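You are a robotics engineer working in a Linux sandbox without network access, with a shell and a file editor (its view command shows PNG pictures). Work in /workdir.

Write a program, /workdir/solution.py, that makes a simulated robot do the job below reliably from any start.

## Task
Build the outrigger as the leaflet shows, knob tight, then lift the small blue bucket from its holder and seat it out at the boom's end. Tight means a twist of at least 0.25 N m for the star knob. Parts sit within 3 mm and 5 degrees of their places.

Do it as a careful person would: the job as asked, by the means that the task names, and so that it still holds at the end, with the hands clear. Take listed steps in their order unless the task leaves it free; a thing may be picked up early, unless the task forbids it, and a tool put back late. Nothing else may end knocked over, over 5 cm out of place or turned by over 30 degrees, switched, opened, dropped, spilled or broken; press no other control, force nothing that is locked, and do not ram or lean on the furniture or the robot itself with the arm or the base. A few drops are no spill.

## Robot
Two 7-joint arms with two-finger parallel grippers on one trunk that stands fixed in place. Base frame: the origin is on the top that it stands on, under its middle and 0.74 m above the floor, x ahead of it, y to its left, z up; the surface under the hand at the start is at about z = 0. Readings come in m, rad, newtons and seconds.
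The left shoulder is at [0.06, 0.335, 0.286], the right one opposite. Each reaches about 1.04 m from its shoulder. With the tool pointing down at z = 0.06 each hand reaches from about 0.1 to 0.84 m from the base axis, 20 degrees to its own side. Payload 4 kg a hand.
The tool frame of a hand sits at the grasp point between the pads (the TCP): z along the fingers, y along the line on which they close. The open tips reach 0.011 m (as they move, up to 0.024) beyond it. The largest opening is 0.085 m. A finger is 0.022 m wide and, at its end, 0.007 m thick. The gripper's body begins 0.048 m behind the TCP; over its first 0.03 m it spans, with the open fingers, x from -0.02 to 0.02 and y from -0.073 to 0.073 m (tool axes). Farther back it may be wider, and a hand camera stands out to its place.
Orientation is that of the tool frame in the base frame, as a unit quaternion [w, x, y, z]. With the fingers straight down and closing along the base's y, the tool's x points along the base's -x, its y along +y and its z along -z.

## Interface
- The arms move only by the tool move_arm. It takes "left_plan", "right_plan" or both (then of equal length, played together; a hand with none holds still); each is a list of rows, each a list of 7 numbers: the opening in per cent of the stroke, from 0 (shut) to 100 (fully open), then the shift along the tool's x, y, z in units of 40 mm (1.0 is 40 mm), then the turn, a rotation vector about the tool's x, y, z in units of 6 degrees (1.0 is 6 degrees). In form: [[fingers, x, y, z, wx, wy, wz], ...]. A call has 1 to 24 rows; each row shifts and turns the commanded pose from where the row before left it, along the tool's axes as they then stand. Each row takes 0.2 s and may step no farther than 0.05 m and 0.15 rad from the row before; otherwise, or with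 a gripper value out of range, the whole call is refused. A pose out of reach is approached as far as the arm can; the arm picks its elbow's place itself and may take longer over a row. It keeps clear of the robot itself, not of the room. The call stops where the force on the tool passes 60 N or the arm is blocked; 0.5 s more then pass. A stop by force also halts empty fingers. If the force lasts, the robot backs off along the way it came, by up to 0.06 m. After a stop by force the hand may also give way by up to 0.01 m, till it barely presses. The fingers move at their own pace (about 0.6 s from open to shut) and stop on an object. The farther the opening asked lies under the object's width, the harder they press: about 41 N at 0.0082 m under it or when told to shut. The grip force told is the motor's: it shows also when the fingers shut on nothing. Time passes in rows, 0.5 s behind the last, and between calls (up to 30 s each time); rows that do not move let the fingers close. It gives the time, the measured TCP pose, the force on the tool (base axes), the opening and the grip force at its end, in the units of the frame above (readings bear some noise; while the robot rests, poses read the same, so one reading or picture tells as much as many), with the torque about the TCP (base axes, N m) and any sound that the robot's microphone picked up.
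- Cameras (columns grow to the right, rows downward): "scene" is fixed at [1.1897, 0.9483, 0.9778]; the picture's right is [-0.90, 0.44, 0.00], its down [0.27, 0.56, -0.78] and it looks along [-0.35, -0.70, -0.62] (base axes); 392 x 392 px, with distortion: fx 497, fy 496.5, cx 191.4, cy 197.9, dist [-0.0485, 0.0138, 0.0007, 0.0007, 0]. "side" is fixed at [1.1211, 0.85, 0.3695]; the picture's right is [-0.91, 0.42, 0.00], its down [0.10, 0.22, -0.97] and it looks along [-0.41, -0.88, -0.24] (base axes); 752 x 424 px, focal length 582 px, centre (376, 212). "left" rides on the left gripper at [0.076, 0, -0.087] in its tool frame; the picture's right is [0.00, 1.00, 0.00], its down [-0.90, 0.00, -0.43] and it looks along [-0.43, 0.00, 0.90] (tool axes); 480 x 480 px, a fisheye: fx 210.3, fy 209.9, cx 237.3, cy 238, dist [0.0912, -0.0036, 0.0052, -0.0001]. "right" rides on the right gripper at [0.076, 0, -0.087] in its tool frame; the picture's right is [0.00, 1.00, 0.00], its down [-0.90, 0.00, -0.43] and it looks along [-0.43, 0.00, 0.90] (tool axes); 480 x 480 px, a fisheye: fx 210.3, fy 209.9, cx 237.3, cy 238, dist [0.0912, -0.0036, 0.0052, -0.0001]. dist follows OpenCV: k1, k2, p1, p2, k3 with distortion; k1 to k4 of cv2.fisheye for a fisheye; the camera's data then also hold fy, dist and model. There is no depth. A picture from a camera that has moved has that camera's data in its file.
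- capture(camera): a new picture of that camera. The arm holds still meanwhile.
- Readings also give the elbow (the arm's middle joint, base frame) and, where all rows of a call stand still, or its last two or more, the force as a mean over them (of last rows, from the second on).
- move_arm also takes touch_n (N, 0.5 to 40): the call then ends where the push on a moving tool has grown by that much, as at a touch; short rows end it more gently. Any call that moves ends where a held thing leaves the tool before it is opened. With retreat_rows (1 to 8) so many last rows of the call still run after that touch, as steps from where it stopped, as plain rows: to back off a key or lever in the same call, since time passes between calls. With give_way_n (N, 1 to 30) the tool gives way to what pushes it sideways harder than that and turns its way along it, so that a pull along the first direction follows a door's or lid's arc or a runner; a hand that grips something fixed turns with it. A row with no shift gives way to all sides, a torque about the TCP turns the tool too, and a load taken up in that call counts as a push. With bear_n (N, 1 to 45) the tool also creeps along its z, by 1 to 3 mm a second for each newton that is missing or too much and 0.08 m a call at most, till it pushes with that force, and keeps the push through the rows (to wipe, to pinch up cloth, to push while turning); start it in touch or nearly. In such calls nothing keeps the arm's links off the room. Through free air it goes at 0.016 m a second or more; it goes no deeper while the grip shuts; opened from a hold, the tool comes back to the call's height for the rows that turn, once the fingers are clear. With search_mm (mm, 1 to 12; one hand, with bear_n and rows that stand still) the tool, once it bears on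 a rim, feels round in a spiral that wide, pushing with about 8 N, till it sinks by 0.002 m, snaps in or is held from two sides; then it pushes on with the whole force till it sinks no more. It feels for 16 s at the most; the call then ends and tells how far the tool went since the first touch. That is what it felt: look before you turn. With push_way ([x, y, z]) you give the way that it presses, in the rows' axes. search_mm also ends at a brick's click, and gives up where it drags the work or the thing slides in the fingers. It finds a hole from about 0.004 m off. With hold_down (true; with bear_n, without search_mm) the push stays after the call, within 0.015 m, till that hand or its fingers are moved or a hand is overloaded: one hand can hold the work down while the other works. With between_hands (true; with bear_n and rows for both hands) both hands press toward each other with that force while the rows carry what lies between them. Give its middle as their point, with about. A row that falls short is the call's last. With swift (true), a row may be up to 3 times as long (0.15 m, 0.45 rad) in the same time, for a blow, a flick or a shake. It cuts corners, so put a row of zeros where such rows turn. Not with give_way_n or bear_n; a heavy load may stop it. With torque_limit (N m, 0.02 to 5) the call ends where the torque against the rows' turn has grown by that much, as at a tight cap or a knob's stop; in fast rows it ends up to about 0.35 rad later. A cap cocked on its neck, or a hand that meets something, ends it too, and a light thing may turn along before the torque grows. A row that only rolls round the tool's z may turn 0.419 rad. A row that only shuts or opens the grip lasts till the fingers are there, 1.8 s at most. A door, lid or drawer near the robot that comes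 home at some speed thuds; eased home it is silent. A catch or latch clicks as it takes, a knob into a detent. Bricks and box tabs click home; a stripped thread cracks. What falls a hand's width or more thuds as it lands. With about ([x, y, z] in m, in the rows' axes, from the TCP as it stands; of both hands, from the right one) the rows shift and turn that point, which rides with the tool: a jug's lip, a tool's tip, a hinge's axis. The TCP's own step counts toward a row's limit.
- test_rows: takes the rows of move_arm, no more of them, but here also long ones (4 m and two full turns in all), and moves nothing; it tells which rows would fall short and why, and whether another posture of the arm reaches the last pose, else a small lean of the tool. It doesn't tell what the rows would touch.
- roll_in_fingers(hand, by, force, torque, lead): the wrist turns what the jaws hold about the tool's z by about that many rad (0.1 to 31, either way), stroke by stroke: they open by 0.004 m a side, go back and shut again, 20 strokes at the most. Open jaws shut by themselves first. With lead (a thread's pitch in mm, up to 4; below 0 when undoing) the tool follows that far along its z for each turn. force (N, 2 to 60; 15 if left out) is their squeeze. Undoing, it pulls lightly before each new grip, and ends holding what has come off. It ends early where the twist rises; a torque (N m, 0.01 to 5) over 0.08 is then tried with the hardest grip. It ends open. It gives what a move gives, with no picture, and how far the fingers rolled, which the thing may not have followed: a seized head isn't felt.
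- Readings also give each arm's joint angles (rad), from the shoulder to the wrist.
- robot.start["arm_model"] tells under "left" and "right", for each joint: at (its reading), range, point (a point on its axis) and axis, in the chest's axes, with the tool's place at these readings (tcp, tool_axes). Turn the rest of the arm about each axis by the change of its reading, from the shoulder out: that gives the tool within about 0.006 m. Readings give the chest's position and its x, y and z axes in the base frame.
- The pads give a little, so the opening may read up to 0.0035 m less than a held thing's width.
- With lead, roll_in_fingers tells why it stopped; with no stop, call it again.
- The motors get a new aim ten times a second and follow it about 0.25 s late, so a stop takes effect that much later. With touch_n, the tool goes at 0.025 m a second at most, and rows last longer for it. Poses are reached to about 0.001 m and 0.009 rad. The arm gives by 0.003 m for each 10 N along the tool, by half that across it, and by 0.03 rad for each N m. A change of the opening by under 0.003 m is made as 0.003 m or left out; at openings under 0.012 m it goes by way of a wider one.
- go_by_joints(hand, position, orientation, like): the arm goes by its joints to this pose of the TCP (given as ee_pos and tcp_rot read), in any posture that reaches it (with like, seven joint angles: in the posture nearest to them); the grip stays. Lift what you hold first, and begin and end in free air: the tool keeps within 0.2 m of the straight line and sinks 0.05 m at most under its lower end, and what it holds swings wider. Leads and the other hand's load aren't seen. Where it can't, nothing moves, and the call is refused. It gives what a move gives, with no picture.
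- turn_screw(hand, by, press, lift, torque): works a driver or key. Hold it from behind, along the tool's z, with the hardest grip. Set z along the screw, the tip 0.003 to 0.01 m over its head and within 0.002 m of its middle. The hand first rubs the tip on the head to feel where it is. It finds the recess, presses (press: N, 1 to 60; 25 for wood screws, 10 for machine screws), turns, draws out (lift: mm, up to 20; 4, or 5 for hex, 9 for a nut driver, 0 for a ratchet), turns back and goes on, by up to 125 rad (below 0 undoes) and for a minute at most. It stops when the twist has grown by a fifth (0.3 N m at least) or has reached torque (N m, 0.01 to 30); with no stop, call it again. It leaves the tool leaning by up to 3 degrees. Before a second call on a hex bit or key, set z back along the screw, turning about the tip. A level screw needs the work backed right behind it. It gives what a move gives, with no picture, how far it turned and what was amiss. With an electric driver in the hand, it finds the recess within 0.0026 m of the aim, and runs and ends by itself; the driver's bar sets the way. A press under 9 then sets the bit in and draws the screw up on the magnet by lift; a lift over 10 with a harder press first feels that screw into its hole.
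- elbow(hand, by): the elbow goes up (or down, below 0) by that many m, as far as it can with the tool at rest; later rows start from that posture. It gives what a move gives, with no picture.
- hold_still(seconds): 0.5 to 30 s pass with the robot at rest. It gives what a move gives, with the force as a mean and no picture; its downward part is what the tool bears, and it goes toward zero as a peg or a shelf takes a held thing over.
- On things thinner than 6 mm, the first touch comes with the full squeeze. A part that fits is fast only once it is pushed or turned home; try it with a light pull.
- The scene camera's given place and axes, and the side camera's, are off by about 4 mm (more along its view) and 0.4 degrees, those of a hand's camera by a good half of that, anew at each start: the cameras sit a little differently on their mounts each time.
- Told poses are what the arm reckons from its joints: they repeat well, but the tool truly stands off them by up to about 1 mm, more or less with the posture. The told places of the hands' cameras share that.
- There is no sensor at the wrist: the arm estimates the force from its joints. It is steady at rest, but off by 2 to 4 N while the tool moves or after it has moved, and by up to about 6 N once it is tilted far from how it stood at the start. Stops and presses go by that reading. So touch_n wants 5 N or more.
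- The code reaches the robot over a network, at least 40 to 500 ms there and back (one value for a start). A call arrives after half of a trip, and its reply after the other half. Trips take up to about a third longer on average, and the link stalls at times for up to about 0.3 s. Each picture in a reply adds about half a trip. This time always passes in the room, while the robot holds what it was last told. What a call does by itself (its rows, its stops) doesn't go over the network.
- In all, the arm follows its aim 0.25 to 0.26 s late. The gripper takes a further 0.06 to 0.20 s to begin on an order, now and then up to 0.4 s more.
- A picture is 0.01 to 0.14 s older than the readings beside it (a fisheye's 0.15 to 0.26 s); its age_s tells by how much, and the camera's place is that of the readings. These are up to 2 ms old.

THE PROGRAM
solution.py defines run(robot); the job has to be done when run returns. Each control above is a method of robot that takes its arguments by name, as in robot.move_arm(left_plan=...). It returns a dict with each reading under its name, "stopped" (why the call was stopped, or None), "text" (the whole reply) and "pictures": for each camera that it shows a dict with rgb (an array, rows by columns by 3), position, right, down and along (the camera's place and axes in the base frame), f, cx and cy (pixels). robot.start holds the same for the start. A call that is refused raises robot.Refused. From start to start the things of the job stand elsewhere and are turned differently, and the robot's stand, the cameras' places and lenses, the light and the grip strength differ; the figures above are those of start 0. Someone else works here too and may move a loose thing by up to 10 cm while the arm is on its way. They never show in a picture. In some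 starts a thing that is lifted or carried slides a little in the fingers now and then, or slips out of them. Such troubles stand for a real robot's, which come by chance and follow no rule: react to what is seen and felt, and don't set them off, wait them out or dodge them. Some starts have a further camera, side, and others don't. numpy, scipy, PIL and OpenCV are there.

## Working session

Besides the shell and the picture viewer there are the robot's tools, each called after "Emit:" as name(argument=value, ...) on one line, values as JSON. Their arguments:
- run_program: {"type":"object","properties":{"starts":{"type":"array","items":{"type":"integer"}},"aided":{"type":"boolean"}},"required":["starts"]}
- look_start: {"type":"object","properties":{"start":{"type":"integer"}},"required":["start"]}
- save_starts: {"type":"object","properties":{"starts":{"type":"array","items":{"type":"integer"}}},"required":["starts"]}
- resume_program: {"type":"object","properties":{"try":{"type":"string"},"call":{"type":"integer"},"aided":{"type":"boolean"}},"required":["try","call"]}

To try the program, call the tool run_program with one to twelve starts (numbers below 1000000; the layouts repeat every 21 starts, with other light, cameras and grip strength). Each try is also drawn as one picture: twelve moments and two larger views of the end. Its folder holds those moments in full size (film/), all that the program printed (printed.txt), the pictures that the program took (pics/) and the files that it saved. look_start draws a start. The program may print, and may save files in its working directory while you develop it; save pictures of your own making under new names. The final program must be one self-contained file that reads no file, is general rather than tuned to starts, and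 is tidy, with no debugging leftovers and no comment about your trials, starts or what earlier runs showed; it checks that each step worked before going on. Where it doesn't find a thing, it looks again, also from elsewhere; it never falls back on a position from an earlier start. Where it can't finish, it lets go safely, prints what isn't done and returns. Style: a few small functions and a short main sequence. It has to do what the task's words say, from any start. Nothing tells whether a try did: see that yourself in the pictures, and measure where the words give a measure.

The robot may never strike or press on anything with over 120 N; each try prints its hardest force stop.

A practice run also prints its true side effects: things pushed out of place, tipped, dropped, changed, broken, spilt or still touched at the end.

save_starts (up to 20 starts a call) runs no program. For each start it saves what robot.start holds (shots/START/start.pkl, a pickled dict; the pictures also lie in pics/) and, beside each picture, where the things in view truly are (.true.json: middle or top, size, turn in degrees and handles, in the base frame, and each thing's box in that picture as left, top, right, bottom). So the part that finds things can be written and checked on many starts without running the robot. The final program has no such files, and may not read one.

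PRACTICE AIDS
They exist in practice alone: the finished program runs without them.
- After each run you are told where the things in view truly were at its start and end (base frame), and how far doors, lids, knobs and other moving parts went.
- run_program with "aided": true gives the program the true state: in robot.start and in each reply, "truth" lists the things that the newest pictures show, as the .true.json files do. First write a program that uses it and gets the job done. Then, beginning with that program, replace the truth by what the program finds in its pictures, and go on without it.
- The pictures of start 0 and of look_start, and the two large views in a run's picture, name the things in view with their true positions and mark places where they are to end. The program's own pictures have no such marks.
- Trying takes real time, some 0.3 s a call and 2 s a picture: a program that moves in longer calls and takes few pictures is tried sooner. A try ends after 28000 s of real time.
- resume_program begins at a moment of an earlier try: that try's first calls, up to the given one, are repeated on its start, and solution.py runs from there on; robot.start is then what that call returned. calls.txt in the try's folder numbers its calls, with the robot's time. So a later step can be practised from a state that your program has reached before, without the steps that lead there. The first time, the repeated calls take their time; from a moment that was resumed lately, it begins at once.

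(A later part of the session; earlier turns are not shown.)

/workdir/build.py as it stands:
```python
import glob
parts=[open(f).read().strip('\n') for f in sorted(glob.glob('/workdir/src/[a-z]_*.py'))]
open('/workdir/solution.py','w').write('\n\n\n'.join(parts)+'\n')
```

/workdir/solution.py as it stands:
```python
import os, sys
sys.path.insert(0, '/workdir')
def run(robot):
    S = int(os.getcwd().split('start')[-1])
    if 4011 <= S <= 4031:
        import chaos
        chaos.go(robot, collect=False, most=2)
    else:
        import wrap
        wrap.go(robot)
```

```bash
cd /workdir && cat src/f_plan.py src/g_bench.py
```

```text
# ---------------------------------------------------------------- keeping clear

HEIGHTS = (0, 0.08, 0.11, 0.14, 0.17, 0.21, 0.26, 0.29, 0.32, 0.36, 0.41, 0.46)
# A detour: the share of the sweep at which it turns, and the wrist's distance from the shoulder there.
DETOURS = list(itertools.product((0.5, 0.25, 0.75, 0, 1), (None, 0.55, 0.48, 0.62, 0.69, 0.41, 0.33)))
# Ways to travel, the best first: room at the ends, least height, berth round the bucket, pace, detours.
Care = collections.namedtuple("Care", "room floor berth pace detours")
CARES = [Care(0.02, 0.1, 0.11, 1.0, DETOURS[:1]), Care(0.012, 0.1, 0.11, 0.6, DETOURS),
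         Care(0.003, 0.045, 0.095, 0.4, DETOURS), Care(0.003, 0.045, 0.0, 0.4, DETOURS)]
# Where an idle hand may wait: the wrist's distance from the shoulder and the tool's height.
RESTS = [(0.36, 0.34), (0.42, 0.46), (0.55, 0.38)]


class Obstacles:
    def __init__(self, things):
        self.solids = np.vstack([thing.shape.solids for thing in things])
        self.frames = inv(np.array([thing.pose for thing in things for _ in thing.shape.solids]))

    def distances(self, points):
        return gaps(np.swapaxes(apply(self.frames, points), 0, 1), self.solids).min(1)

    def clearance(self, arm, pose, points):
        """The least gap round the arm at this pose, and round points that ride with its tool."""
        balls = arm.bulk(pose)
        return min((self.distances(balls[:, :3]) - balls[:, 3]).min(), self.distances(apply(pose, points)).min())


@functools.cache
def finger_points(width):
    return np.vstack(gripper_pieces(width))


def arm_as_thing(arm):
    balls = np.vstack([arm.bulk(arm.tool), [*arm.tool[:3, 3] - 0.04 * arm.tool[:3, 2], 0.07]])
    return Thing("arm", np.eye(4), Shape([post(x, y, r, z - r, z + r) for x, y, z, r in balls]))


def route(arm, target, obstacles, lowest=0.0, mouth=None):
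    """The lowest way up, across and down to a pose that keeps the arm and its load clear of things.

    The load goes round the bucket's mouth if it can: what fell in there could not be fetched out."""
    points = finger_points(max(arm.width, arm.opening * STROKE / 100))
    load = apply(arm.held, arm.load.shape.skin) if arm.load else np.zeros((0, 3))
    points, ends, start, goal = np.vstack([points, load]), (arm.aim, target), arm.posture_now(), arm.posture(target)
    spare = [max(obstacles.clearance(arm, end, points) - 0.003, -1e-6) for end in ends]

    def passes(pose, care):
        need = min(0.02, *[care.room + length((pose - end)[:2, 3]) / 10 for end in ends])
        return (arm.reaches(pose) and apply(pose, points)[:, 2].min() > care.floor
                and (mouth is None or (length(apply(pose, load)[:, :2] - mouth) > care.berth).all())
                and obstacles.clearance(arm, pose, points) > need)

    for care, height in itertools.product(CARES, HEIGHTS):
        first, last = (arm.posture(arm.above(end, max(0, max(height, lowest) - end[2, 3]))) for end in ends)
        first[3] = start[3]
        if all(obstacles.clearance(arm, pose, points) > min(room, care.room)
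               for leg, room in zip(([start, first], [last, goal]), spare) for pose in stepped(leg, arm.pose)):
            for share, radius in care.detours:
                via = first + share * (last - first)
                via[1] = radius or via[1]
                if all(passes(pose, care) for pose in stepped([first, via, last], arm.pose)[1:]):
                    return stepped([start, first, via, last, goal], arm.pose, min(care.pace, 0.7 if arm.load else 1.0))
    raise Trouble(f"there is no clear way for the {arm.side} arm")


def separation(a, b):
    return (length(a[:, None, :3] - b[:, :3]) - a[:, 3:] - b[:, 3]).min()


def make_way(arm, swept, obstacles):
    """Takes an idle arm out of the space that the other one is about to sweep; tells whether it could."""
    if separation(arm.bulk(arm.tool), swept) > 0.1 and arm.tool[2, 3] > 0.28:
        return True
    bearings = np.sign(arm.shoulder[1]) * np.arange(-75, 136, 15)
    rests = [arm.pose((bearing, radius, z, 0, 0, 0)) for bearing in bearings for radius, z in RESTS]
    rests = [rest for rest in rests if min(separation(arm.bulk(rest), swept), obstacles.clearance(arm, rest, finger_points(STROKE))) > 0.03]
    for rest in sorted(rests, key=lambda pose: apart(pose, arm.tool) / 20 - min(separation(arm.bulk(pose), swept), 0.2))[:10]:
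        with contextlib.suppress(Trouble):
            arm.play(route(arm, rest, obstacles, 0.32))
            return not arm.stopped
    return False


# ---------------------------------------------------------------- choosing a grasp

WIDTHS = {"riser": 0.036, "boom": 0.034, "knob": 0.04, "cross": 0.024, "sleeve": 0.0158, "bucket": 0.0087}
SYMMETRY = {"riser": 2, "boom": 1, "knob": 72, "cross": 4, "sleeve": 36, "bucket": 1}
# How far the line of closing may slope on a flat part (degrees): as a rule, and at need.
ROLLS = {"riser": (9, 17), "boom": (9, 9), "cross": (0, 8), "knob": (0, 4)}
# Where the finger tips go on each part (the camera is on the side of x), and how little that is liked.
HOLDS = {"riser": [(frame(x, 0, 0.007), 15 * abs(x)) for x in (0, -0.025, 0.025, -0.05, 0.05)],
         "boom": [(frame(x, 0, 0.0015, yaw), 50 * abs(x - 0.003) + (yaw == 0) / 2)
                  for x in (0.003, -0.007, 0.013, -0.017, 0.023) for yaw in (180, 0)],
         "knob": [(frame(z=0.004), 0)],
         "cross": [(frame(0.045, 0, 0.003, yaw), (yaw == 0) * 1.5) for yaw in (180, 0)],
         "sleeve": [(frame(z=0.038), 0)],
         "bucket": [(frame(yaw=turn) @ frame(0, 0.072, 0.107, roll=-8.5) @ frame(yaw=yaw), abs(turn) / 150)
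                    for turn in (-60, -40, -20, 0, 20, 40, 60, 160, 180, -160) for yaw in (0, 180)]}
# Where a fallen part can be pinched (the jaws close along y), how wide it is there, and how little that is liked.
PINCHES = {"riser": [(frame(x, 0, 0.016, roll=roll), span, 20 * abs(x))
                     for x in (0, -0.025, 0.025, -0.05, 0.05) for roll, span in ((0, 0.036), (90, 0.032))],
           "boom": [(frame(x, 0, 0.006, roll=roll), span, 20 * abs(x))
                    for x in (0.003, -0.007, 0.013, -0.017, 0.023, -0.032, 0.038) for roll, span in ((0, 0.034), (90, 0.012))],
           "knob": [(turn @ frame(z=0.01), 0.04, 0) for turn in turns(24)[:12]],
           "cross": [(turn @ frame(0.045, 0, 0.007, roll=roll), span, 0) for turn in turns(4) for roll, span in ((0, 0.024), (90, 0.014))],
           "sleeve": [(turn @ frame(z=0.043), 0.0158, 0) for turn in turns(24)[:12]] + [(frame(z=0.029, roll=90), 0.058, 3)],
           "bucket": [(turn @ frame(0, 0.073, 0.118, roll=-8.5), 0.0087, 0) for turn in turns(24) if abs(turn[0, 0]) > 0.3]}
# Where the hands may meet to pass a part.
MEETINGS = np.array([frame(x, y, z, yaw) for x in (0.3, 0.42, 0.54) for y in (-0.3, -0.15, 0, 0.15, 0.3) for z in (0.18, 0.28, 0.38)
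                     for yaw in range(-150, -29, 20)])
# The way of an opened hand from a part: how far it has drawn back, and how far it has then risen.
WAY_BACK = [(0.008, 0), (0.03, 0), (0.05, 0), (0.05, 0.04)]
Grasp = collections.namedtuple("Grasp", "pose cost span wide")
Plan = collections.namedtuple("Plan", "cost arm thing grasp pick place held then", defaults=[None])


def grasp_at(hold, span, lean=0, roll=0, cost=0.0, margin=0.018):
    """The grasp whose lowest finger tip is level with a hold, the tool leaning away from its camera."""
    pose = frame(roll=roll) @ frame(pitch=-lean) @ DOWN @ frame(z=-0.015)
    return Grasp(hold @ raised(pose, -apply(pose, finger_points(span))[:, 2].min()), cost, span, span + margin + 0.016 * (span < 0.01))


def pinches(thing, leans, fine):
    """The ways to take a fallen part by a pair of its sides, with the hand clear of the rest of it."""
    least = min(abs((thing.pose @ place)[2, 1]) for place, _, _ in PINCHES[thing.name])
    rolls = (0, -12, 12) if fine and thing.name in ("riser", "boom") else (0,)
    depths = (0.009, 0.0045, -0.003) if thing.name == "riser" else (0.009, 0.0045)
    for (place, span, cost), side, lean, roll, depth in itertools.product(PINCHES[thing.name], turns(2), leans, rolls, depths):
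        x, y, z = (thing.pose @ place)[2, :3]
        if abs(y) < least + 0.3:
            hold = place @ frame(pitch=np.degrees(np.arctan2(x, z))) @ side @ frame(z=-depth)
            grasp = grasp_at(hold, span, lean, roll, cost + 60 * (0.009 - depth) + abs(roll) / 6, 0.012 if fine and not roll else 0.018)
            free = abs(grasp.pose[:3, 2] @ place[:3, 0]) < 0.8 or thing.name in ("knob", "sleeve")
            if free and (grasp.pose[2, 2] < 0 or thing.name != "bucket"):
                yield grasp


def grasps(thing, fine):
    """The ways to hold a part, in coarse or fine steps, with the tool's pose in the part's frame."""
    span, leans = WIDTHS[thing.name], range(-25, 66, 5) if fine else (0, 10, 20, 30, 40, 50, -15)
    if thing.tumbled:
        return list(pinches(thing, leans, fine))
    if thing.lies():
        across = [grasp_at(inv(LYING) @ frame(x, 0, 0.0012, 180), span, lean, roll, 40 * (0.014 - x) + abs(roll) / 12)
                  for x in (0.014, 0, -0.014) for lean in (leans if fine else (0, 15, 35, 45, 55)) for roll in (0, -12, 12)]
        return across + [grasp_at(inv(LYING) @ frame(0, y, 0.0012, 90), 0.058, lean, cost=2)
                         for y in (0, -0.006, 0.006) for lean in leans if fine]
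    most = ROLLS.get(thing.name, (0, 0))[fine]
    return [grasp_at(hold, span, lean, roll, cost + abs(roll) / 2.5 + abs(lean) / 40)
            for hold, cost in HOLDS[thing.name] for lean in leans for roll in {0, *range(-most, most + 1, 2)}]


def lift_for(thing):
    """How far a part has to go straight up to be free of what it stands on."""
    return 0.06 if thing.pose[2, 3] > 0.009 else 0.02


def strains(arm, poses, rise):
    return np.maximum(arm.strain(poses), arm.strain(raised(poses, rise)))


def best_pose(arm, poses, costs, grasp, obstacles, limit=np.inf):
    """(Cost, pose) for the cheapest of the poses where the opened hand has room to come and go, if one is under the limit."""
    best, points = (limit, None), finger_points(grasp.wide)
    for k in np.argsort(costs):
        if costs[k] >= best[0]:
            break
        if (apply(poses[k], points)[:, 2].min() > 0.001 and (arm.bulk(poses[k]) @ (0, 0, 1, -1)).min() > 0
                and obstacles.clearance(arm, poses[k], points) > 0.0005):
            room = min(obstacles.clearance(arm, raised(backed(poses[k], back), rise), points) for back, rise in WAY_BACK)
            if room > 0.003:
                best = min(best, (costs[k] + 120 * max(0.016 - room, 0), poses[k]), key=lambda option: option[0])
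    return best


def plan_move(arms, thing, seats, entry, obstacles, fine=False):
    """The arm and the grasp that best take a part to one of its (pose, cost) seats, or None."""
    aspects = inv(LYING) @ turns(2) @ LYING if thing.lies() else turns(1 if thing.tumbled else SYMMETRY[thing.name])
    ways, lift, (seats_at, dislikes) = grasps(thing, fine), lift_for(thing), map(np.array, zip(*seats))
    picks, best, least = thing.pose @ aspects @ np.reshape([grasp.pose for grasp in ways], (-1, 1, 4, 4)), None, np.inf
    options = [(costs + grasp.cost, arm, grasp, poses) for arm in arms for costs, grasp, poses in zip(strains(arm, picks, lift), ways, picks)]
    for costs, arm, grasp, poses in sorted(options, key=lambda option: option[0].min()):
        if costs.min() >= least - 0.4:
            break
        extras = dislikes + strains(arm, seats_at @ grasp.pose, entry)
        cost, pick = best_pose(arm, poses, costs + extras.min(), grasp, obstacles, least)
        if pick is not None:
            cost, place = best_pose(arm, seats_at @ grasp.pose, cost + extras - extras.min(), grasp, obstacles, least)
        if cost < least:
            best, least = Plan(cost, arm, thing, grasp, pick, place, inv(grasp.pose) if thing.lies() else inv(pick) @ thing.pose), cost
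    return best if best or fine else plan_move(arms, thing, seats, entry, obstacles, True)


# ---------------------------------------------------------------- turning a part over

def hands_apart(give, take):
    """Whether two hands can have hold of one part at once, and each open and draw back."""
    pieces = [np.vstack(pair) for pair in zip(gripper_pieces(give.grasp.span), gripper_pieces(give.grasp.wide))]
    solids = np.array([[*(piece.max(0) + piece.min(0)) / 2, *np.ptp(piece, axis=0) / 2, 0] for piece in pieces])
    points = np.vstack([finger_points(take.grasp.span), finger_points(take.grasp.wide)])
    return all(gaps(apply(frame(z=a) @ give.held @ inv(take.held) @ frame(z=-b), points)[:, None], solids).min() > 0.004
               for a, b in ((0, 0), (0.012, 0), (0, 0.012)))


def meeting(give, take, obstacles):
    """The best pose in the air for a part between two hands that lean alike, or None."""
    left, right = (inv(plan.held)[:3] for plan in sorted((give, take), key=lambda plan: plan.arm.side))
    across, up, axes = unit(left[:, 2] - right[:, 2]), -unit(left[:, 2] + right[:, 2]), np.eye(4)
    axes[:3] = np.c_[across, np.cross(up, across), up, (left + right)[:, 3] / 2]

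    def tools(pose):
        return [(plan.arm, pose @ inv(plan.held) @ frame(z=-back)) for plan in (give, take) for back in (0, 0.11)]

    costs = sum(arm.strain(tool) for arm, tool in tools(MEETINGS @ inv(axes))) + 4 * apart(MEETINGS, take.place)
    for pose in MEETINGS[costs.argsort()[:np.sum(costs < 15)]] @ inv(axes):
        skin = apply(pose, give.thing.shape.skin)
        if (skin[:, 2].min() > 0.11 and obstacles.distances(skin).min() > 0.04
                and all(obstacles.clearance(arm, tool, finger_points(STROKE)) > 0.03 for arm, tool in tools(pose))):
            return pose
    return None


def plan_handover(arms, thing, seats, obstacles):
    """A plan for one hand to hold a fallen part up, and then for the other to stand it on a seat; or None."""
    def feasible(part, places, rise):
        poses, dislikes = map(np.array, zip(*places))
        for arm, grasp in itertools.product(arms, grasps(part, False)):
            if part.tumbled or abs(grasp.pose[2, 1]) < 0.01:
                cost, pose = best_pose(arm, poses @ grasp.pose, dislikes + strains(arm, poses @ grasp.pose, rise), grasp, obstacles)
                if cost < np.inf:
                    yield Plan(cost + grasp.cost / 2, arm, part, grasp, pose, pose, inv(grasp.pose))

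    gives = list(feasible(thing, [(thing.pose, 0)], lift_for(thing)))
    takes = [take._replace(held=take.held @ turn) for take in feasible(Thing(thing.name, np.eye(4)), seats, 0.01)
             for turn in turns(min(SYMMETRY[thing.name], 12))]
    pairs = [(give.cost + take.cost + 5 * (1 - give.held[2, :3] @ take.held[2, :3]), give, take) for give in gives for take in takes
             if give.arm is not take.arm and -0.6 < give.held[2, :3] @ take.held[2, :3] < 0.5]
    ordered = (pair for pair in sorted(pairs, key=lambda pair: pair[0]) if hands_apart(*pair[1:]))
    for _, give, take in itertools.islice(ordered, 60):
        pose = meeting(give, take, obstacles)
        if pose is not None:
            return give._replace(place=pose @ inv(give.held), then=take._replace(pick=pose @ inv(take.held)))
    return None
# ---------------------------------------------------------------- the bench

# Places to look down from, in the plate's frame: a first round, then one from elsewhere and lower.
STATIONS = [[(-0.22, -0.08, 0.32), (0.04, -0.1, 0.32), (0.28, -0.06, 0.32), (0.48, 0.0, 0.32), (0.15, 0.14, 0.32)],
            [(-0.25, 0.15, 0.32), (-0.1, -0.2, 0.2), (0.16, -0.2, 0.2), (0.45, -0.2, 0.2), (0.4, 0.2, 0.32), (0.2, 0.05, 0.24)]]
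# Out of bounds, in the plate's frame: the wall behind it, what lies beyond the table's edge, and all that is far off.
LIMITS = Shape([block(-0.67, 0, 0.3, 3, 0, 1.2), block(0, -1.27, 3, 2, -0.1, 0), block(0, 1.5, 3, 2, -0.1, 0)])
TABLE = polygon([(-0.45, -0.27), (0.7, -0.27), (0.7, 0.5), (-0.45, 0.5)], 0, 0.02)
COUNTS = {"leaflet": 1, "bucket": 1, "strip": 1, "cross": 1, "knob": 1, "boom": 1, "riser": 1, "sleeve": 4}


class Bench:
    """Both arms, and what is known of the things on the table."""

    def __init__(self, robot):
        self.robot, self.things, self.earlier, self.views = robot, [], [], []
        self.arms = [Arm(robot, side) for side in ("left", "right")]
        columns = [post(*arm.shoulder[:2], 0.055, 0, 0.35) for arm in self.arms]
        self.fixtures = [Thing("trunk", np.eye(4), Shape(columns + [post(0, 0, 0.06, 0, 0.14), post(0, 0, 0.025, 0, 1.0)]))]

    def named(self, name, seated=None):
        return [thing for thing in self.things if thing.name == name and seated in (None, thing.seated)]

    def other(self, arm):
        return self.arms[arm is self.arms[0]]

    def obstacles(self, *but, more=()):
        return Obstacles([thing for thing in self.fixtures + self.things if thing not in but] + list(more))

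    def cross_to(self, arm, target, lowest=0.0):
        """Takes an arm to a pose, clear of the things; the other arm makes way or is gone round."""
        idle, mouth = self.other(arm), next((thing.pose[:2, 3] for thing in self.named("bucket") if thing is not arm.load), None)
        path = route(arm, target, self.obstacles(arm.load), lowest, mouth)
        load = apply(arm.held, arm.load.shape.skin[::4]) if arm.load else np.zeros((0, 3))
        swept = np.vstack([np.vstack([arm.bulk(pose), np.insert(apply(pose, load), 3, 0, axis=1)]) for pose in path])
        if idle.load or not make_way(idle, swept, self.obstacles(more=[arm_as_thing(arm)])):
            path = route(arm, target, self.obstacles(arm.load, more=[arm_as_thing(idle)]), lowest, mouth)
        arm.play(path)
        if arm.stopped:
            raise Trouble(arm.stopped.split(";")[0].split(": ")[-1])

    def way_out(self, arm):
        """The level shift that best takes a load out from under the work, so that it can rise; as a rule none."""
        points = apply(raised(arm.tool, 0.006), np.vstack([finger_points(arm.width)[::3], apply(arm.held, surface(arm.load.shape)[0])]))
        things, work = self.obstacles(arm.load), Obstacles([thing for thing in self.things if thing.seated])

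        def rubbing(shift):
            level = np.mean([np.sum(things.distances(points + share * shift) < 0.003) for share in np.linspace(0.1, 1, 10)])
            upward = sum(np.sum(work.distances(points + shift + z * UP) < 0.005) for z in np.arange(0, 0.12, 0.01))
            return (1 + level) * length(shift) + upward / 100

        shifts = np.vstack([0 * UP] + [circle(0, 0, radius, 0, 12) for radius in (0.015, 0.03, 0.05, 0.08, 0.12)])
        return min(shifts, key=rubbing) if rubbing(0 * UP) else 0 * UP

    def travel(self, arm, target, lowest=0.0):
        """Takes an arm to a pose in the posture that the plans count on: facing forward, the elbow high.

        It turns to face forward with its upper arm upright, where that sweeps the least room."""
        if arm.mirrored() and not arm.load:
            with contextlib.suppress(Trouble, self.robot.Refused):
                self.cross_to(arm, arm.pose((arm.posture(arm.aim)[0], 0.33, 0.42, 0, 0, 0)))
                arm.face_forward()
        self.cross_to(arm, target, lowest)
        arm.raise_elbow()

    def look_over(self, point):
        """A picture, if one can be had, with a hand's camera over a point and its tool at that height."""
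        obstacles, options = self.obstacles(), []
        for arm, twist, turn, z in itertools.product(self.arms, (0, -60, 60), (0, -15, 15), {point[2], max(point[2], 0.32)}):
            out = point[:2] - arm.shoulder[:2]
            pose = arm.above(arm.pose((heading(out) + turn, max(length(out) - 0.07, 0.33), z, twist, 0, 0)), 0)
            cost = length((pose @ arm.mount)[:2, 3] - point[:2]) + 0.02 * arm.strain(pose) + (z - point[2]) / 2
            if cost < np.inf and obstacles.clearance(arm, pose, finger_points(STROKE)) > 0.03:
                options.append((cost, arm, pose))
        for _, arm, pose in sorted(options, key=lambda option: option[0])[:6]:
            with contextlib.suppress(Trouble):
                self.travel(arm, pose, pose[2, 3])
                return [arm.look().behind(arm_as_thing(self.other(arm)).hulls())]
        return []

    def look_past(self, arm, part):
        """What a hand's camera sees of a part, past others of its kind and past the work that overhangs it."""
        hulls = [hull for thing in self.things if thing is not part for hull in thing.hulls()
                 if thing.name == part.name or thing.seated and hull[:, 2].min() > part.middle()[2]]
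        return arm.look().behind(hulls)

    def look_at(self, thing):
        return self.look_over(np.array([*thing.middle()[:2], np.vstack(thing.hulls())[:, 2].max() + 0.165]))

    def find_plate(self):
        """Finds the fixed plate, which sets the place of the work and its limits."""
        pictures, hands = self.robot.start["pictures"], [arm.side for arm in self.arms]
        views = [arm.look(pictures[arm.side]) for arm in self.arms] + [View(pictures[key]) for key in pictures if key not in hands]
        for x, y in ((0.45, 0), (0.4, -0.3), (0.4, 0.3), (0.3, -0.5), (0.3, 0.5), (0, 0)):
            share, self.plate = plate_in(views)
            if share > 0.75:
                self.things, self.plate.seated = [self.plate], True
                return self.fixtures.append(Thing("limits", self.plate.pose, LIMITS))
            views += self.look_over(np.array([x, y, 0.32])) if x else []
        raise Trouble("the plate was not found")

    def survey(self):
        """Looks over the table and finds anew all that is loose; looks again from elsewhere for what is missing."""
        self.views, self.earlier = [], list(self.things)
        for stations in STATIONS:
            for station in stations:
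                self.views += self.look_over(apply(self.plate.pose, np.array(station)))
            self.sort_out(self.views)
            if all(len(self.named(name)) == count for name, count in COUNTS.items() if name != "strip"):
                return

    def sort_out(self, views):
        """Finds the loose things in pictures, the large ones first, so that what they hide is left out."""
        self.things = [thing for thing in self.things if thing.seated or thing.name == "holder"]
        built = [hull for thing in self.things if thing.name in WIDTHS for hull in thing.hulls()]
        views = [view.behind(built) for view in views]
        if not built:
            self.plate.refit(views)
        for name, count in COUNTS.items():
            if len(self.named(name)) < count:
                self.find(views, name, count)
            for lost in self.earlier:
                if lost.name == name and name in WIDTHS and len(self.named(name)) < count and not self.stayed(lost, self.things):
                    self.things += self.inspect(lost, self.views)
            if name != "strip":
                views = [view.behind([hull for thing in self.named(name, False) for hull in thing.hulls()]) for view in views]

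    @staticmethod
    def stayed(thing, others):
        return any(other.name == thing.name and not other.tumbled and apart(other.pose, thing.pose) < 0.006 for other in others)

    def find(self, views, name, count):
        """Adds the things of one kind that pictures show. A doubtful one has to pass a closer look.

        A part that has moved may have turned over, which does not show from above."""
        for score, thing in candidates(views, name, apply(self.plate.pose, np.array([0.12, 0, 0])), 0.62, self.things + self.fixtures):
            if score < 0.16 or len(self.named(name)) == count:
                return
            if taken(thing.middle(), self.things + self.fixtures):
                continue
            if name in WIDTHS and name != "sleeve" and len(self.earlier) > 1 and not self.stayed(thing, self.earlier):
                self.things += self.inspect(thing, self.views)
            elif name in ("leaflet", "bucket") or score > 0.5 and not thing.lies() or thing.refit(self.look_at(thing)) > 0.6:
                self.things.append(thing)
                if name == "bucket":
                    turn_to_handle(views + self.look_at(thing), thing)
                if name == "bucket" and thing.pose[2, 3] > 0.007:
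                    self.things = [other for other in self.things if other.name != "holder"] + [Thing("holder", raised(thing.pose, -0.014))]

    def bare(self, views, name):
        """Pictures of the table top alone, less the leaflet and the known things that share a colour with a part."""
        known = self.things + [thing for thing in self.earlier if not self.named(thing.name) and thing.name != name]
        alike = [other for other in LOOKS if other == "leaflet" or set(LOOKS[other][0].split()) & set(LOOKS[name][0].split())]
        hulls = [hull for thing in known if thing.name in alike for hull in thing.hulls()]
        return [view.within(apply(self.plate.pose, TABLE)).behind(hulls) for view in views]

    def inspect(self, thing, views=()):
        """Looks from three sides where a part is guessed to be, or where pictures show it near there; gives it, if so, as a list."""
        if views:
            views = sorted(views, key=lambda view: length(view.pose[:3, 3] - thing.middle()))[:3]
            share, thing = fallen(views, self.bare(views, thing.name), thing)
            if share < 0.4:
                return []
        x, y, z = thing.middle()
        height = max(0.13 + thing.shape.radius / 2, z + 0.12) + 0.1 * (thing.name == "bucket")
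        close = [view for turn in turns(3) for view in self.look_over(apply(frame(x, y, height) @ turn, np.array([0.11, 0, 0])))]
        close = [*close, *views][:3]
        share, thing = fallen(close, self.bare(close, thing.name), thing) if len(close) > 1 else (0, thing)
        if share > 0.55 and thing.name == "bucket":
            turn_to_handle(close, thing)
        return [thing] if share > 0.55 and not taken(thing.middle(), self.named(thing.name)) else []

    def free_spots(self, thing, goal, reserved):
        """(Pose, cost) seats on bare table amid the known things, clear of them and of reserved room; the roomy and near first."""
        outline = cv2.convexHull(np.float32([other.pose[:2, 3] for other in self.things] + [arm.shoulder[:2] for arm in self.arms]))
        obstacles, spots = self.obstacles(thing, more=reserved), []
        foot = np.unique((thing.shape.skin * (100, 100, 0)).round(), axis=0) / 100
        for cell in grid(goal[:3, 3], 0.6)[::7, ::7].reshape(-1, 3):
            if cv2.pointPolygonTest(outline, tuple(cell[:2]), True) > 0.01 and obstacles.distances(cell[None]) > 0.02:
                poses, way = frame(*cell) @ turns(12), length(cell - goal[:3, 3]) + length(cell - thing.middle()) / 2
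                rooms = obstacles.distances(apply(poses, foot).reshape(-1, 3)).reshape(12, -1).min(1)
                bare = evidence(self.views, apply(poses, foot), "table").min(1) > 0
                spots += [(pose, 3 * way + 50 * max(0.04 - room, 0)) for pose, room in zip(poses[bare], rooms[bare]) if room > 0.012]
        spots.sort(key=lambda spot: spot[1])
        return [(pose, cost - spots[0][1]) for pose, cost in spots[:150]]
```

```bash
cd /workdir && cat src/h_job.py
```

```text
# ---------------------------------------------------------------- handling parts

# Each part in the leaflet's order: what it goes on, its seat there, and how far above that it enters.
Step = collections.namedtuple("Step", "name base seat entry")
STEPS = [Step("riser", "plate", frame(z=0.012), 0.067), Step("boom", "plate", frame(0.07, 0, 0.044), 0.035),
         Step("knob", "plate", frame(-0.045, 0, 0.0633), 0.016), Step("cross", "boom", frame(0.135, 0, 0.012), 0.013),
         *[Step("sleeve", "cross", frame(*pin), 0.034) for pin in PINS], Step("bucket", "cross", frame(z=0.014), 0.058)]
# How a part may have slid in the fingers, the least first, each with the share of its outline that is good enough.
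SLIDES = [([frame()], 0.7)] + [([frame(x, 0, z, pitch=pitch) for x in (-0.006, 0, 0.006) for z in (0, 0.006, 0.012)
                                 for pitch in range(-most, most + 1, 5)], 0.5) for most in (10, 35)]


def still_held(arm):
    return abs(arm.width + 0.001 - arm.span) < 0.004


def measure_hold(bench, arm):
    """Sees how the load lies in the fingers; gives the picture with the load masked.

    One picture tells little about depth, so the farther a slide, the more clearly it has to fit better than a sag."""
    if not still_held(arm):
        raise Trouble(f"the {arm.load.name} is not in the fingers")
    view, small = bench.look_past(arm, arm.load), arm.load.name in ("sleeve", "knob")
    spread = (0.002, 0.0002, 0.003, 0.003, 0.02, 0.003) if small else (0.002, 0.0005, 0.002, 0.03, 0.04, 0.01)
    pads = arm.tool @ frame(pitch=np.degrees(np.arctan2(-arm.tool[2, 0], -arm.tool[2, 2])))
    local, spins = inv(pads) @ arm.tool @ arm.held, turns(36)[:6] if arm.load.name == "knob" else turns(1)
    outline = max((Moved(arm.load.shape, local @ spin) for spin in spins), key=lambda outline: fit([view], outline, pads, spread)[1])
    pose, share = fit([view], outline, pads, (0.0001, *spread[1:]))
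    for slides, enough in SLIDES:
        slid, other_share = best_fit([view], outline, [pads @ slide for slide in slides], spread)
        if other_share > share + 0.07 + 8 * apart(slid, pose):
            pose, share = slid, other_share
        if max(share, other_share) > enough:
            arm.load.pose = pose @ local
            arm.held = inv(arm.tool) @ arm.load.pose
            return view.behind(arm.load.hulls())
    raise Trouble(f"the {arm.load.name} lies askew in the fingers")


def hover(bench, arm, grasp, pose):
    """Brings a hand over a pose, opened for a grasp there."""
    arm.span = grasp.span
    arm.opening = arm.wide = 100 * grasp.wide / STROKE
    bench.travel(arm, arm.above(backed(pose, 0.05), 0))


def reach_down(arm, pose):
    """Lowers the open fingers round a part."""
    arm.slide(backed(pose, 0.025))
    arm.slide(pose, touch_n=10)
    if apart(arm.tool, pose) > 0.003:
        raise Trouble("the fingers met something on their way down")


def pick_up(bench, plan):
    """Looks at a part from close by, grips it and lifts it."""
    arm, thing = plan.arm, plan.thing
    hover(bench, arm, plan.grasp, plan.pick)
    before = thing.pose
    if thing.refit([bench.look_past(arm, thing)]) < 0.45 or apart(before, thing.pose) > 0.012:
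        raise Trouble(f"the {thing.name} is not where it was")
    reach_down(arm, thing.pose @ inv(before) @ plan.pick)
    arm.grip(0)
    arm.load, arm.held, arm.origin = thing, plan.held, arm.tool
    if not still_held(arm):
        raise Trouble(f"the fingers missed the {thing.name}")
    lift, shift = lift_for(thing), bench.way_out(arm)
    if shift.any():
        arm.slide(raised(arm.aim, 0.006))
        arm.slide(frame(*shift) @ arm.aim, touch_n=10)
    arm.slide(raised(arm.aim, lift))


def hand_over(bench, give, take):
    """Holds a part up and has the other hand take it."""
    giver, taker = give.arm, take.arm
    bench.travel(giver, give.place)
    if not still_held(giver):
        raise Trouble(f"the {give.thing.name} is not in the fingers")
    hover(bench, taker, take.grasp, backed(take.pick @ frame(z=-0.11), -0.05))
    taker.slide(take.pick @ frame(z=-0.03))
    taker.slide(take.pick, touch_n=8)
    if apart(taker.tool, take.pick) < 0.004:
        taker.grip(0)
    leaver = giver if still_held(taker) else taker
    if leaver is giver:
        taker.load, taker.held, taker.origin = give.thing, inv(taker.tool) @ giver.tool @ giver.held, take.place
    leaver.load = None
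    leaver.grip(leaver.wide)
    leaver.slide(leaver.aim @ frame(z=-0.11))
    if leaver is taker:
        raise Trouble(f"the {taker.side} hand could not take the {give.thing.name}")


def height_over(arm, seat):
    return (arm.tool @ arm.held)[2, 3] - seat[2, 3]


def lower_onto(arm, seat, entry, home):
    """Lowers the load to within home of its seat, feeling round for the hole at need; tells whether it can be let go."""
    arm.slide(raised(seat, entry + 0.006) @ inv(arm.held), touch_n=12)
    for searches in range(3, -1, -1):
        if height_over(arm, seat) > 0.001:
            arm.slide(raised(arm.aim, -height_over(arm, seat) - 0.001), touch_n=8)
        if height_over(arm, seat) < home or not still_held(arm):
            return True
        if searches:
            arm.play([arm.aim], bear_n=8, search_mm=4, push_way=(-arm.tool[2, :3]).tolist())
    return False


def let_go(arm):
    """Opens the fingers and draws them up and clear."""
    arm.load = None
    arm.grip(arm.wide)
    arm.slide(backed(arm.aim, 0.025))
    arm.slide(arm.above(arm.aim, 0.03))


def settle(bench, boom):
    """Presses the boom down between its studs, on which it may have wedged, and sideways against both to square it."""
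    middle = Thing("boom", boom.pose @ frame(-0.07, 0, 0.0045))
    plan = plan_move(bench.arms, middle, [(middle.pose, 0)], 0.02, bench.obstacles(boom))
    if plan:
        hover(bench, plan.arm, plan.grasp, plan.pick)
        reach_down(plan.arm, plan.pick)
        plan.arm.grip(0)
        plan.arm.slide(raised(plan.arm.aim, -0.0045), touch_n=10)
        plan.arm.slide(frame(*0.002 * boom.pose[:3, 1]) @ plan.arm.aim)
        let_go(plan.arm)
    return plan and plan.arm


def sits_on(views, thing, seat):
    """Whether pictures show a part on its seat; the part's pose is set to what they show."""
    thing.pose = seat
    return thing.refit(views, guesses=GUESSES["knob"] if thing.name == "knob" else turns(1)) > 0.6 and apart(thing.pose, seat) < 0.004


def put_down(bench, plan, entry, base=None):
    """Takes the load to the planned place, which goes with its base or is on the table, and lets it go there.

    A sleeve that is on its pin slides home by itself; to press or pull on it would lever the cross off."""
    arm, thing, planned = plan.arm, plan.arm.load, plan.place @ plan.held
    home = 0.02 if not base else entry - 0.008 if thing.name == "sleeve" else 0.003
    bench.travel(arm, arm.above(planned @ inv(arm.held), entry + 0.025))
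    for _ in range(3):
        view, seat, seen = measure_hold(bench, arm), planned, copy.copy(base)
        if base and seen.refit([view], (0.001, 0.001, *FLAT[2:5], 0.005)) > 0.45:
            seat = seen.pose @ inv(base.pose) @ planned
        if lower_onto(arm, seat, entry, home):
            let_go(arm)
            thing.pose = seat
            return
        arm.slide(raised(arm.aim, entry + 0.02 - height_over(arm, seat)))
    raise Trouble(f"the {thing.name} did not go onto its seat")


def carry(bench, plan, entry, base=None):
    """Takes a part to the planned place and sees it resting there."""
    thing, last = plan.thing, plan.then or plan
    plan.arm.shunned += [plan.pick, plan.place]
    pick_up(bench, plan)
    measure_hold(bench, plan.arm)
    if plan.then:
        hand_over(bench, plan, plan.then)
    put_down(bench, last, entry, base)
    nearest = base and thing.name == "boom" and settle(bench, thing) or last.arm
    if thing.tumbled and not base:
        bench.things.remove(thing)
        bench.things += bench.inspect(thing)
    elif not sits_on([nearest.look()], thing, thing.pose):
        raise Trouble(f"the {thing.name} is not on its seat")
    plan.arm.shunned.clear()


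def set_aside(bench, thing, goal, crowded=()):
    """Puts a part on a free spot of the table, near a goal and far from crowded parts, and upright if that can be done."""
    reserved = footprints(bench, itertools.takewhile(lambda step: step.name != thing.name, STEPS))
    reserved += [Thing(part.name, part.pose, Shape(part.shape.solids + (0, 0, 0, 0, 0, 0.07, 0.07))) for part in crowded]
    spots, obstacles = bench.free_spots(thing, goal, reserved), bench.obstacles(thing)
    if not spots:
        return False
    plan = plan_move(bench.arms, thing, spots, 0.01, obstacles)
    if not plan and thing.tumbled:
        plan = plan_handover(bench.arms, thing, spots, obstacles)
    if not plan and thing.pose[2, 2] < 0.7:
        plan = plan_move(bench.arms, thing, [(spot @ thing.attitude(), cost) for spot, cost in spots], 0.01, obstacles)
    if plan:
        carry(bench, plan, 0.01)
    return bool(plan)


def rake_in(bench, bar):
    """Draws a bar that lies across the arms' reach nearer, with two open finger tips behind it; tells whether it could."""
    arm, across = min(bench.arms, key=lambda arm: length(arm.shoulder - bar.middle())), unit(np.cross(UP, bar.pose[:3, 0]))
    inward, others = across * np.sign(across @ (arm.shoulder - bar.middle())), bench.obstacles(bar)
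    pulls = list(itertools.takewhile(lambda pull: others.distances(apply(bar.pose, surface(bar.shape)[0]) + pull * inward).min() > 0.01,
                                     (0.02, 0.03, 0.04, 0.05, 0.06)))
    behind = frame(*bar.middle()[:2], 0.002, heading(-inward))
    rakes = [grasp_at(behind @ frame(0.03 + lean / 2400, y), STROKE, lean, margin=0) for y in (0, -0.025, 0.025) for lean in (15, 25, 35)]
    poses = np.array([rake.pose for rake in rakes])
    _, pose = best_pose(arm, poses, strains(arm, poses, 0.02), rakes[0], bench.obstacles())
    if pose is None or not pulls:
        return False
    hover(bench, arm, rakes[0], pose)
    reach_down(arm, pose)
    arm.slide(frame(*(pulls[-1] + 0.005) * inward) @ pose, touch_n=12)
    arm.slide(raised(frame(*-0.004 * inward) @ arm.aim, 0.05))
    bench.survey()
    return True


# ---------------------------------------------------------------- the job

def seat_of(bench, step):
    """Where a part belongs, by its base as that was seen or as it is to stand."""
    bases = bench.named(step.base, seated=True)
    return (bases[0].pose if bases else seat_of(bench, next(other for other in STEPS if other.name == step.base))) @ step.seat


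def footprints(bench, steps):
    """The parts of these steps on their seats, drawn out down to the table."""
    def drawn_out(step):
        solids = SHAPES[step.name].solids + (0, 0, -0.1, 0, 0, 0.1, 0)
        return Thing(step.name, seat_of(bench, step), Shape(solids))
    return [drawn_out(step) for step in steps]


def plan_step(bench, step):
    """The best plan to bring one of the loose parts of a step to its seat, or None."""
    seat, count = seat_of(bench, step), SYMMETRY[step.name]
    seats = [(seat @ turn, 0) for turn in turns(count)]
    if step.name == "bucket":
        seat[:3, :3] = bench.plate.pose[:3, :3]
        seats = [(seat @ turn, 3 * (k > 0)) for k, turn in enumerate(turns(8))]
    plans = [plan_move(bench.arms, thing, seats, step.entry, bench.obstacles(thing))
             for thing in bench.named(step.name, False) if step.name == "bucket" or not thing.tumbled]
    return min(filter(None, plans), key=lambda plan: plan.cost, default=None)


def near(things, others, gap):
    """Those of the things that come within a gap of the others."""
    return [thing for thing in things if Obstacles(others).distances(np.vstack(thing.hulls())).min() < gap]


def fit_part(bench, step):
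    """Clears a part's seat, then brings the part there, by way of the table if no one grasp will do well."""
    regrasp = step.name != "bucket"
    for _ in range(8):
        parts, seat = bench.named(step.name, seated=False), seat_of(bench, step)
        if not parts:
            raise Trouble(f"no {step.name} was found")
        loose = [thing for name in WIDTHS if name not in (step.name, "bucket") for thing in bench.named(name, seated=False)]
        if any(set_aside(bench, thing, thing.pose) for thing in near(loose, footprints(bench, [step]), 0.02)):
            continue
        plan = plan_step(bench, step)
        if plan and plan.cost > 3.5 and regrasp and set_aside(bench, plan.thing, seat):
            regrasp = False
        elif plan:
            carry(bench, plan, step.entry, bench.named(step.base)[0])
            plan.thing.seated = True
            return plan.thing
        elif not (any(set_aside(bench, part, seat) for part in parts) or step.name in ("riser", "boom") and rake_in(bench, parts[0])
                  or any(set_aside(bench, thing, thing.pose, parts) for thing in near(loose, parts, 0.08))):
            break
    raise Trouble(f"there is no way to bring the {step.name} to its seat")


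def twist_up(arm, by, torque):
    """Rolls the knob on in the fingers; tells whether its twist rose to the torque."""
    arm.read(arm.robot.roll_in_fingers(hand=arm.side, by=by, force=15, torque=torque, lead=1.25))
    return "rose to the torque" in arm.stopped and arm.width > 0.03


def tighten(bench, knob):
    """Turns the knob down its stud till it bears, then gives it a last, harder turn."""
    grasp = grasp_at(frame(z=0.003), WIDTHS["knob"])
    poses = [knob.pose @ turn @ grasp.pose for turn in turns(24)]
    for arm, pose in sorted(itertools.product(bench.arms, poses), key=lambda option: option[0].strain(option[1]))[:3]:
        with contextlib.suppress(Trouble):
            hover(bench, arm, grasp, pose)
            reach_down(arm, pose)
            tight = any(twist_up(arm, by, 0.3) and (twist_up(arm, 1, 0.5) or twist_up(arm, 1, 0.35)) for by in (15, 15, 15, 8))
            arm.slide(raised(arm.aim, 0.06))
            if tight:
                knob.pose = raised(knob.pose, -0.0073)
                return
        free_hands(bench)
    raise Trouble("the knob did not come tight")


def free_hands(bench):
    """Sets a part that is still held back where it came from, and raises the open hands."""
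    for arm in bench.arms:
        with contextlib.suppress(Trouble):
            if arm.load and still_held(arm) and length((arm.aim - arm.origin)[:2, 3]) > 0.01:
                bench.travel(arm, arm.above(arm.origin, 0.06))
                arm.slide(raised(arm.origin, 0.02), touch_n=8)
        with contextlib.suppress(Trouble):
            if arm.load and still_held(arm):
                arm.slide(raised(arm.aim, -apply(arm.tool @ arm.held, arm.load.shape.skin)[:, 2].min() - 0.005), touch_n=8)
        with contextlib.suppress(Trouble):
            if arm.opening == 0:
                let_go(arm)
            if arm.tool[2, 3] < 0.2:
                arm.slide(arm.above(arm.aim, 0.2 - arm.tool[2, 3]))


def do_step(bench, step):
    """Fits a part; after a mishap it frees the hands, looks at the seat and over the table, and tries again."""
    for attempts in range(9, -1, -1):
        try:
            return fit_part(bench, step)
        except (Trouble, bench.robot.Refused) as trouble:
            if not attempts:
                raise
            print(f"Looking again: {trouble}.")
        free_hands(bench)
        part = Thing(step.name, seat_of(bench, step))
        part.seated = sits_on(bench.look_at(part), part, part.pose)
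        bench.things += [part] * int(part.seated)
        bench.survey()
        if part.seated:
            return part


def run(robot):
    bench, to_do = Bench(robot), list(STEPS)
    try:
        bench.find_plate()
        bench.survey()
        while to_do:
            part = do_step(bench, to_do[0])
            if part.name == "knob":
                tighten(bench, part)
            to_do.pop(0)
        print("The outrigger is built, the knob is tight and the bucket is seated.")
    except (Trouble, robot.Refused) as trouble:
        print(f"Stopped: {trouble}. Not done: {', '.join(step.name for step in to_do)}.")
    free_hands(bench)
```

```bash
cd /workdir && python3 build.py && wc solution.py && python3 -m pyflakes solution.py 2>&1 | head; awk 'length>140' solution.py | wc -l; awk 'length>120' solution.py | wc -l; cat stub.py; cat wrap.py | head -80
```

```text
 1523 10467 82953 solution.py
python3.13: No module named pyflakes
1
82
import sys; sys.path.insert(0,'/workdir')
import wrap
def run(robot): wrap.go(robot)
# development wrapper: logs calls and fits
import dev, os, time, pickle, traceback, numpy as np
from dev import *
N=[0]; B=[None]; T0=time.time()
def log(*a):
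    with open('log.txt','a') as f: print(*a,file=f)
def rel(T):
    b=B[0]
    return P(inv(b.plate.pose)@T).round(1) if b is not None and hasattr(b,'plate') else P(T).round(1)
class Spy:
    def __init__(s,r): s.r=r; s.start=r.start; s.Refused=r.Refused; s.last=r.start; s.all={}
    def __getattr__(s,k):
        f=getattr(s.r,k)
        def g(**kw):
            N[0]+=1; rep=f(**kw); s.last=rep if 't' in rep else s.last
            side=kw.get('hand') or kw.get('camera') or ('left' if 'left_plan' in kw else 'right')
            short={a:(len(v) if a.endswith('plan') else np.round(v,2).tolist() if isinstance(v,(list,float)) else v) for a,v in kw.items()}
            if side in('left','right') and side+'_ee_pos' in rep and k!='capture':
                log(f"  #{N[0]} t{rep['t']:.0f} {k} {short} p{np.array(rep[side+'_ee_pos'])*1000} F{np.array(rep[side+'_force'])} w{rep[side+'_gripper_width']*1000:.1f}"+(f" q{np.array(rep[side+'_joint angles']).round(1)}" if k in('go_by_joints','elbow') or rep['stopped'] and 'touch_n' not in kw and 'bear_n' not in kw else ''),(rep['stopped'] or '').replace('the force on the tool changed by as much as was asked','TOUCH').split('; the commanded')[0],[l for l in rep['text'].split('\n') if not l.startswith(('left_','right_','chest','t:','stopped','left joints','right joints'))] or '')
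            if 'truth' in rep and rep['truth']:
                s.truth=rep['truth']
                for name in {t['name'] for t in s.truth}:
                    ts=[t for t in s.truth if t['name']==name]
                    if name!='guide sleeve' or len(ts)==4:
                        for j,t in enumerate(ts): s.all[name,j]=t
            return rep
        return g
def trace(owner,name,fmt):
    f=getattr(owner,name)
    def g(*a,**k):
        t=time.time()
        try: r=f(*a,**k)
        except Trouble as e:
            log(f'{name} TROUBLE {e}'); raise
        try: s=fmt(r,*a,**k)
        except Exception as e: s='fmt '+repr(e)
        if s: log(name,s,f'[{time.time()-t:.1f}s]')
        return r
    setattr(owner,name,g)
_init=Bench.__init__
def init(s,r): B[0]=s; _init(s,r)
Bench.__init__=init
K=[0]; QUIET=[False]; SPY=[None]
TN={'riser':('riser block',.016),'boom':('boom',.0125),'cross':('carrier cross',.024),'bucket':('small bucket',.068),'sleeve':('guide sleeve',.029),'knob':('star knob',.009)}
def terr(thing,axes=None):
    tr=getattr(SPY[0],'truth',None)
    if not tr or thing.name not in TN: return ''
    n,h=TN[thing.name]; c=apply(thing.pose,np.array([0,0,h])); ts=[np.array(t['centre']) for t in tr if t['name']==n]
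    if not ts: return ''
    e=c-min(ts,key=lambda t:length(t-c))
    return f' ERR {((e if axes is None else e@axes[:3,:3])*1000).round(1)}'

_refit=Thing.refit
def refit(s,views,*a,**k):
    before=s.pose; share=_refit(s,views,*a,**k)
    if len(views)==1:
        K[0]+=1; log(f'refit[{K[0]}] {s.name} share {share:.2f} moved {mm(difference(before,s.pose)).round(1)} at {rel(s.pose)}'+terr(s,B[0].plate.pose if hasattr(B[0],'plate') else None))
        cv2.imwrite(f'fit{K[0]:02d}_{s.name}.jpg',draw(views[0],[(s.shape,s.pose)],2))
        pickle.dump((views[0].picture,views[0].pose,views[0].clear>0,s.name,before,s.pose),open(f'fit{K[0]:02d}.pkl','wb'))
    return share
Thing.refit=refit
_mh=dev.measure_hold
def mh(bench,arm):
    before=arm.held; v=_mh(bench,arm); K[0]+=1
    log(f'hold[{K[0]}] {arm.load.name} moved {mm(difference(before,arm.held)).round(1)} w {arm.width*1000:.1f}'+terr(arm.load,B[0].plate.pose))
    cv2.imwrite(f'fit{K[0]:02d}_hold_{arm.load.name}.jpg',draw(v,[(arm.load.shape,arm.load.pose)],2))
    pickle.dump((v.picture,v.pose,arm.tool,arm.width,arm.load.name,before,arm.held),open(f'hold{K[0]:02d}.pkl','wb'))
    return v
dev.measure_hold=mh
trace(Bench,'find_plate',lambda r,b:str(P(b.plate.pose)))
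trace(Bench,'survey',lambda r,b,*a:f'{len(b.views)} views; plate {P(b.plate.pose)}; '+'; '.join(f'{t.name}{"*"*int(t.seated)} {rel(t.pose)[[0,1,2,5]].round().astype(int).tolist()}{"L"*int(t.lies())}{"T"*int(t.tumbled)}' for t in b.things))
_so=Bench.sort_out; SN=[0]
def so(b,views):
    SN[0]+=1; pickle.dump((b.plate.pose,[(t.name,t.pose,t.seated) for t in b.things],[(v.picture,v.pose,v.clear>0) for v in views]),open(f'survey{SN[0]:02d}.pkl','wb'))
    return _so(b,views)
Bench.sort_out=so
def planfmt(p,*a,**k):
    return 'none' if not p else f'{p.thing.name} {p.arm.side} cost {p.cost:.1f} pick {p.arm.posture(p.pick)} place {p.arm.posture(p.place)}'
trace(dev,'plan_step',planfmt)
trace(dev,'set_aside',lambda r,b,t,*a:f'{t.name} {r}')
```

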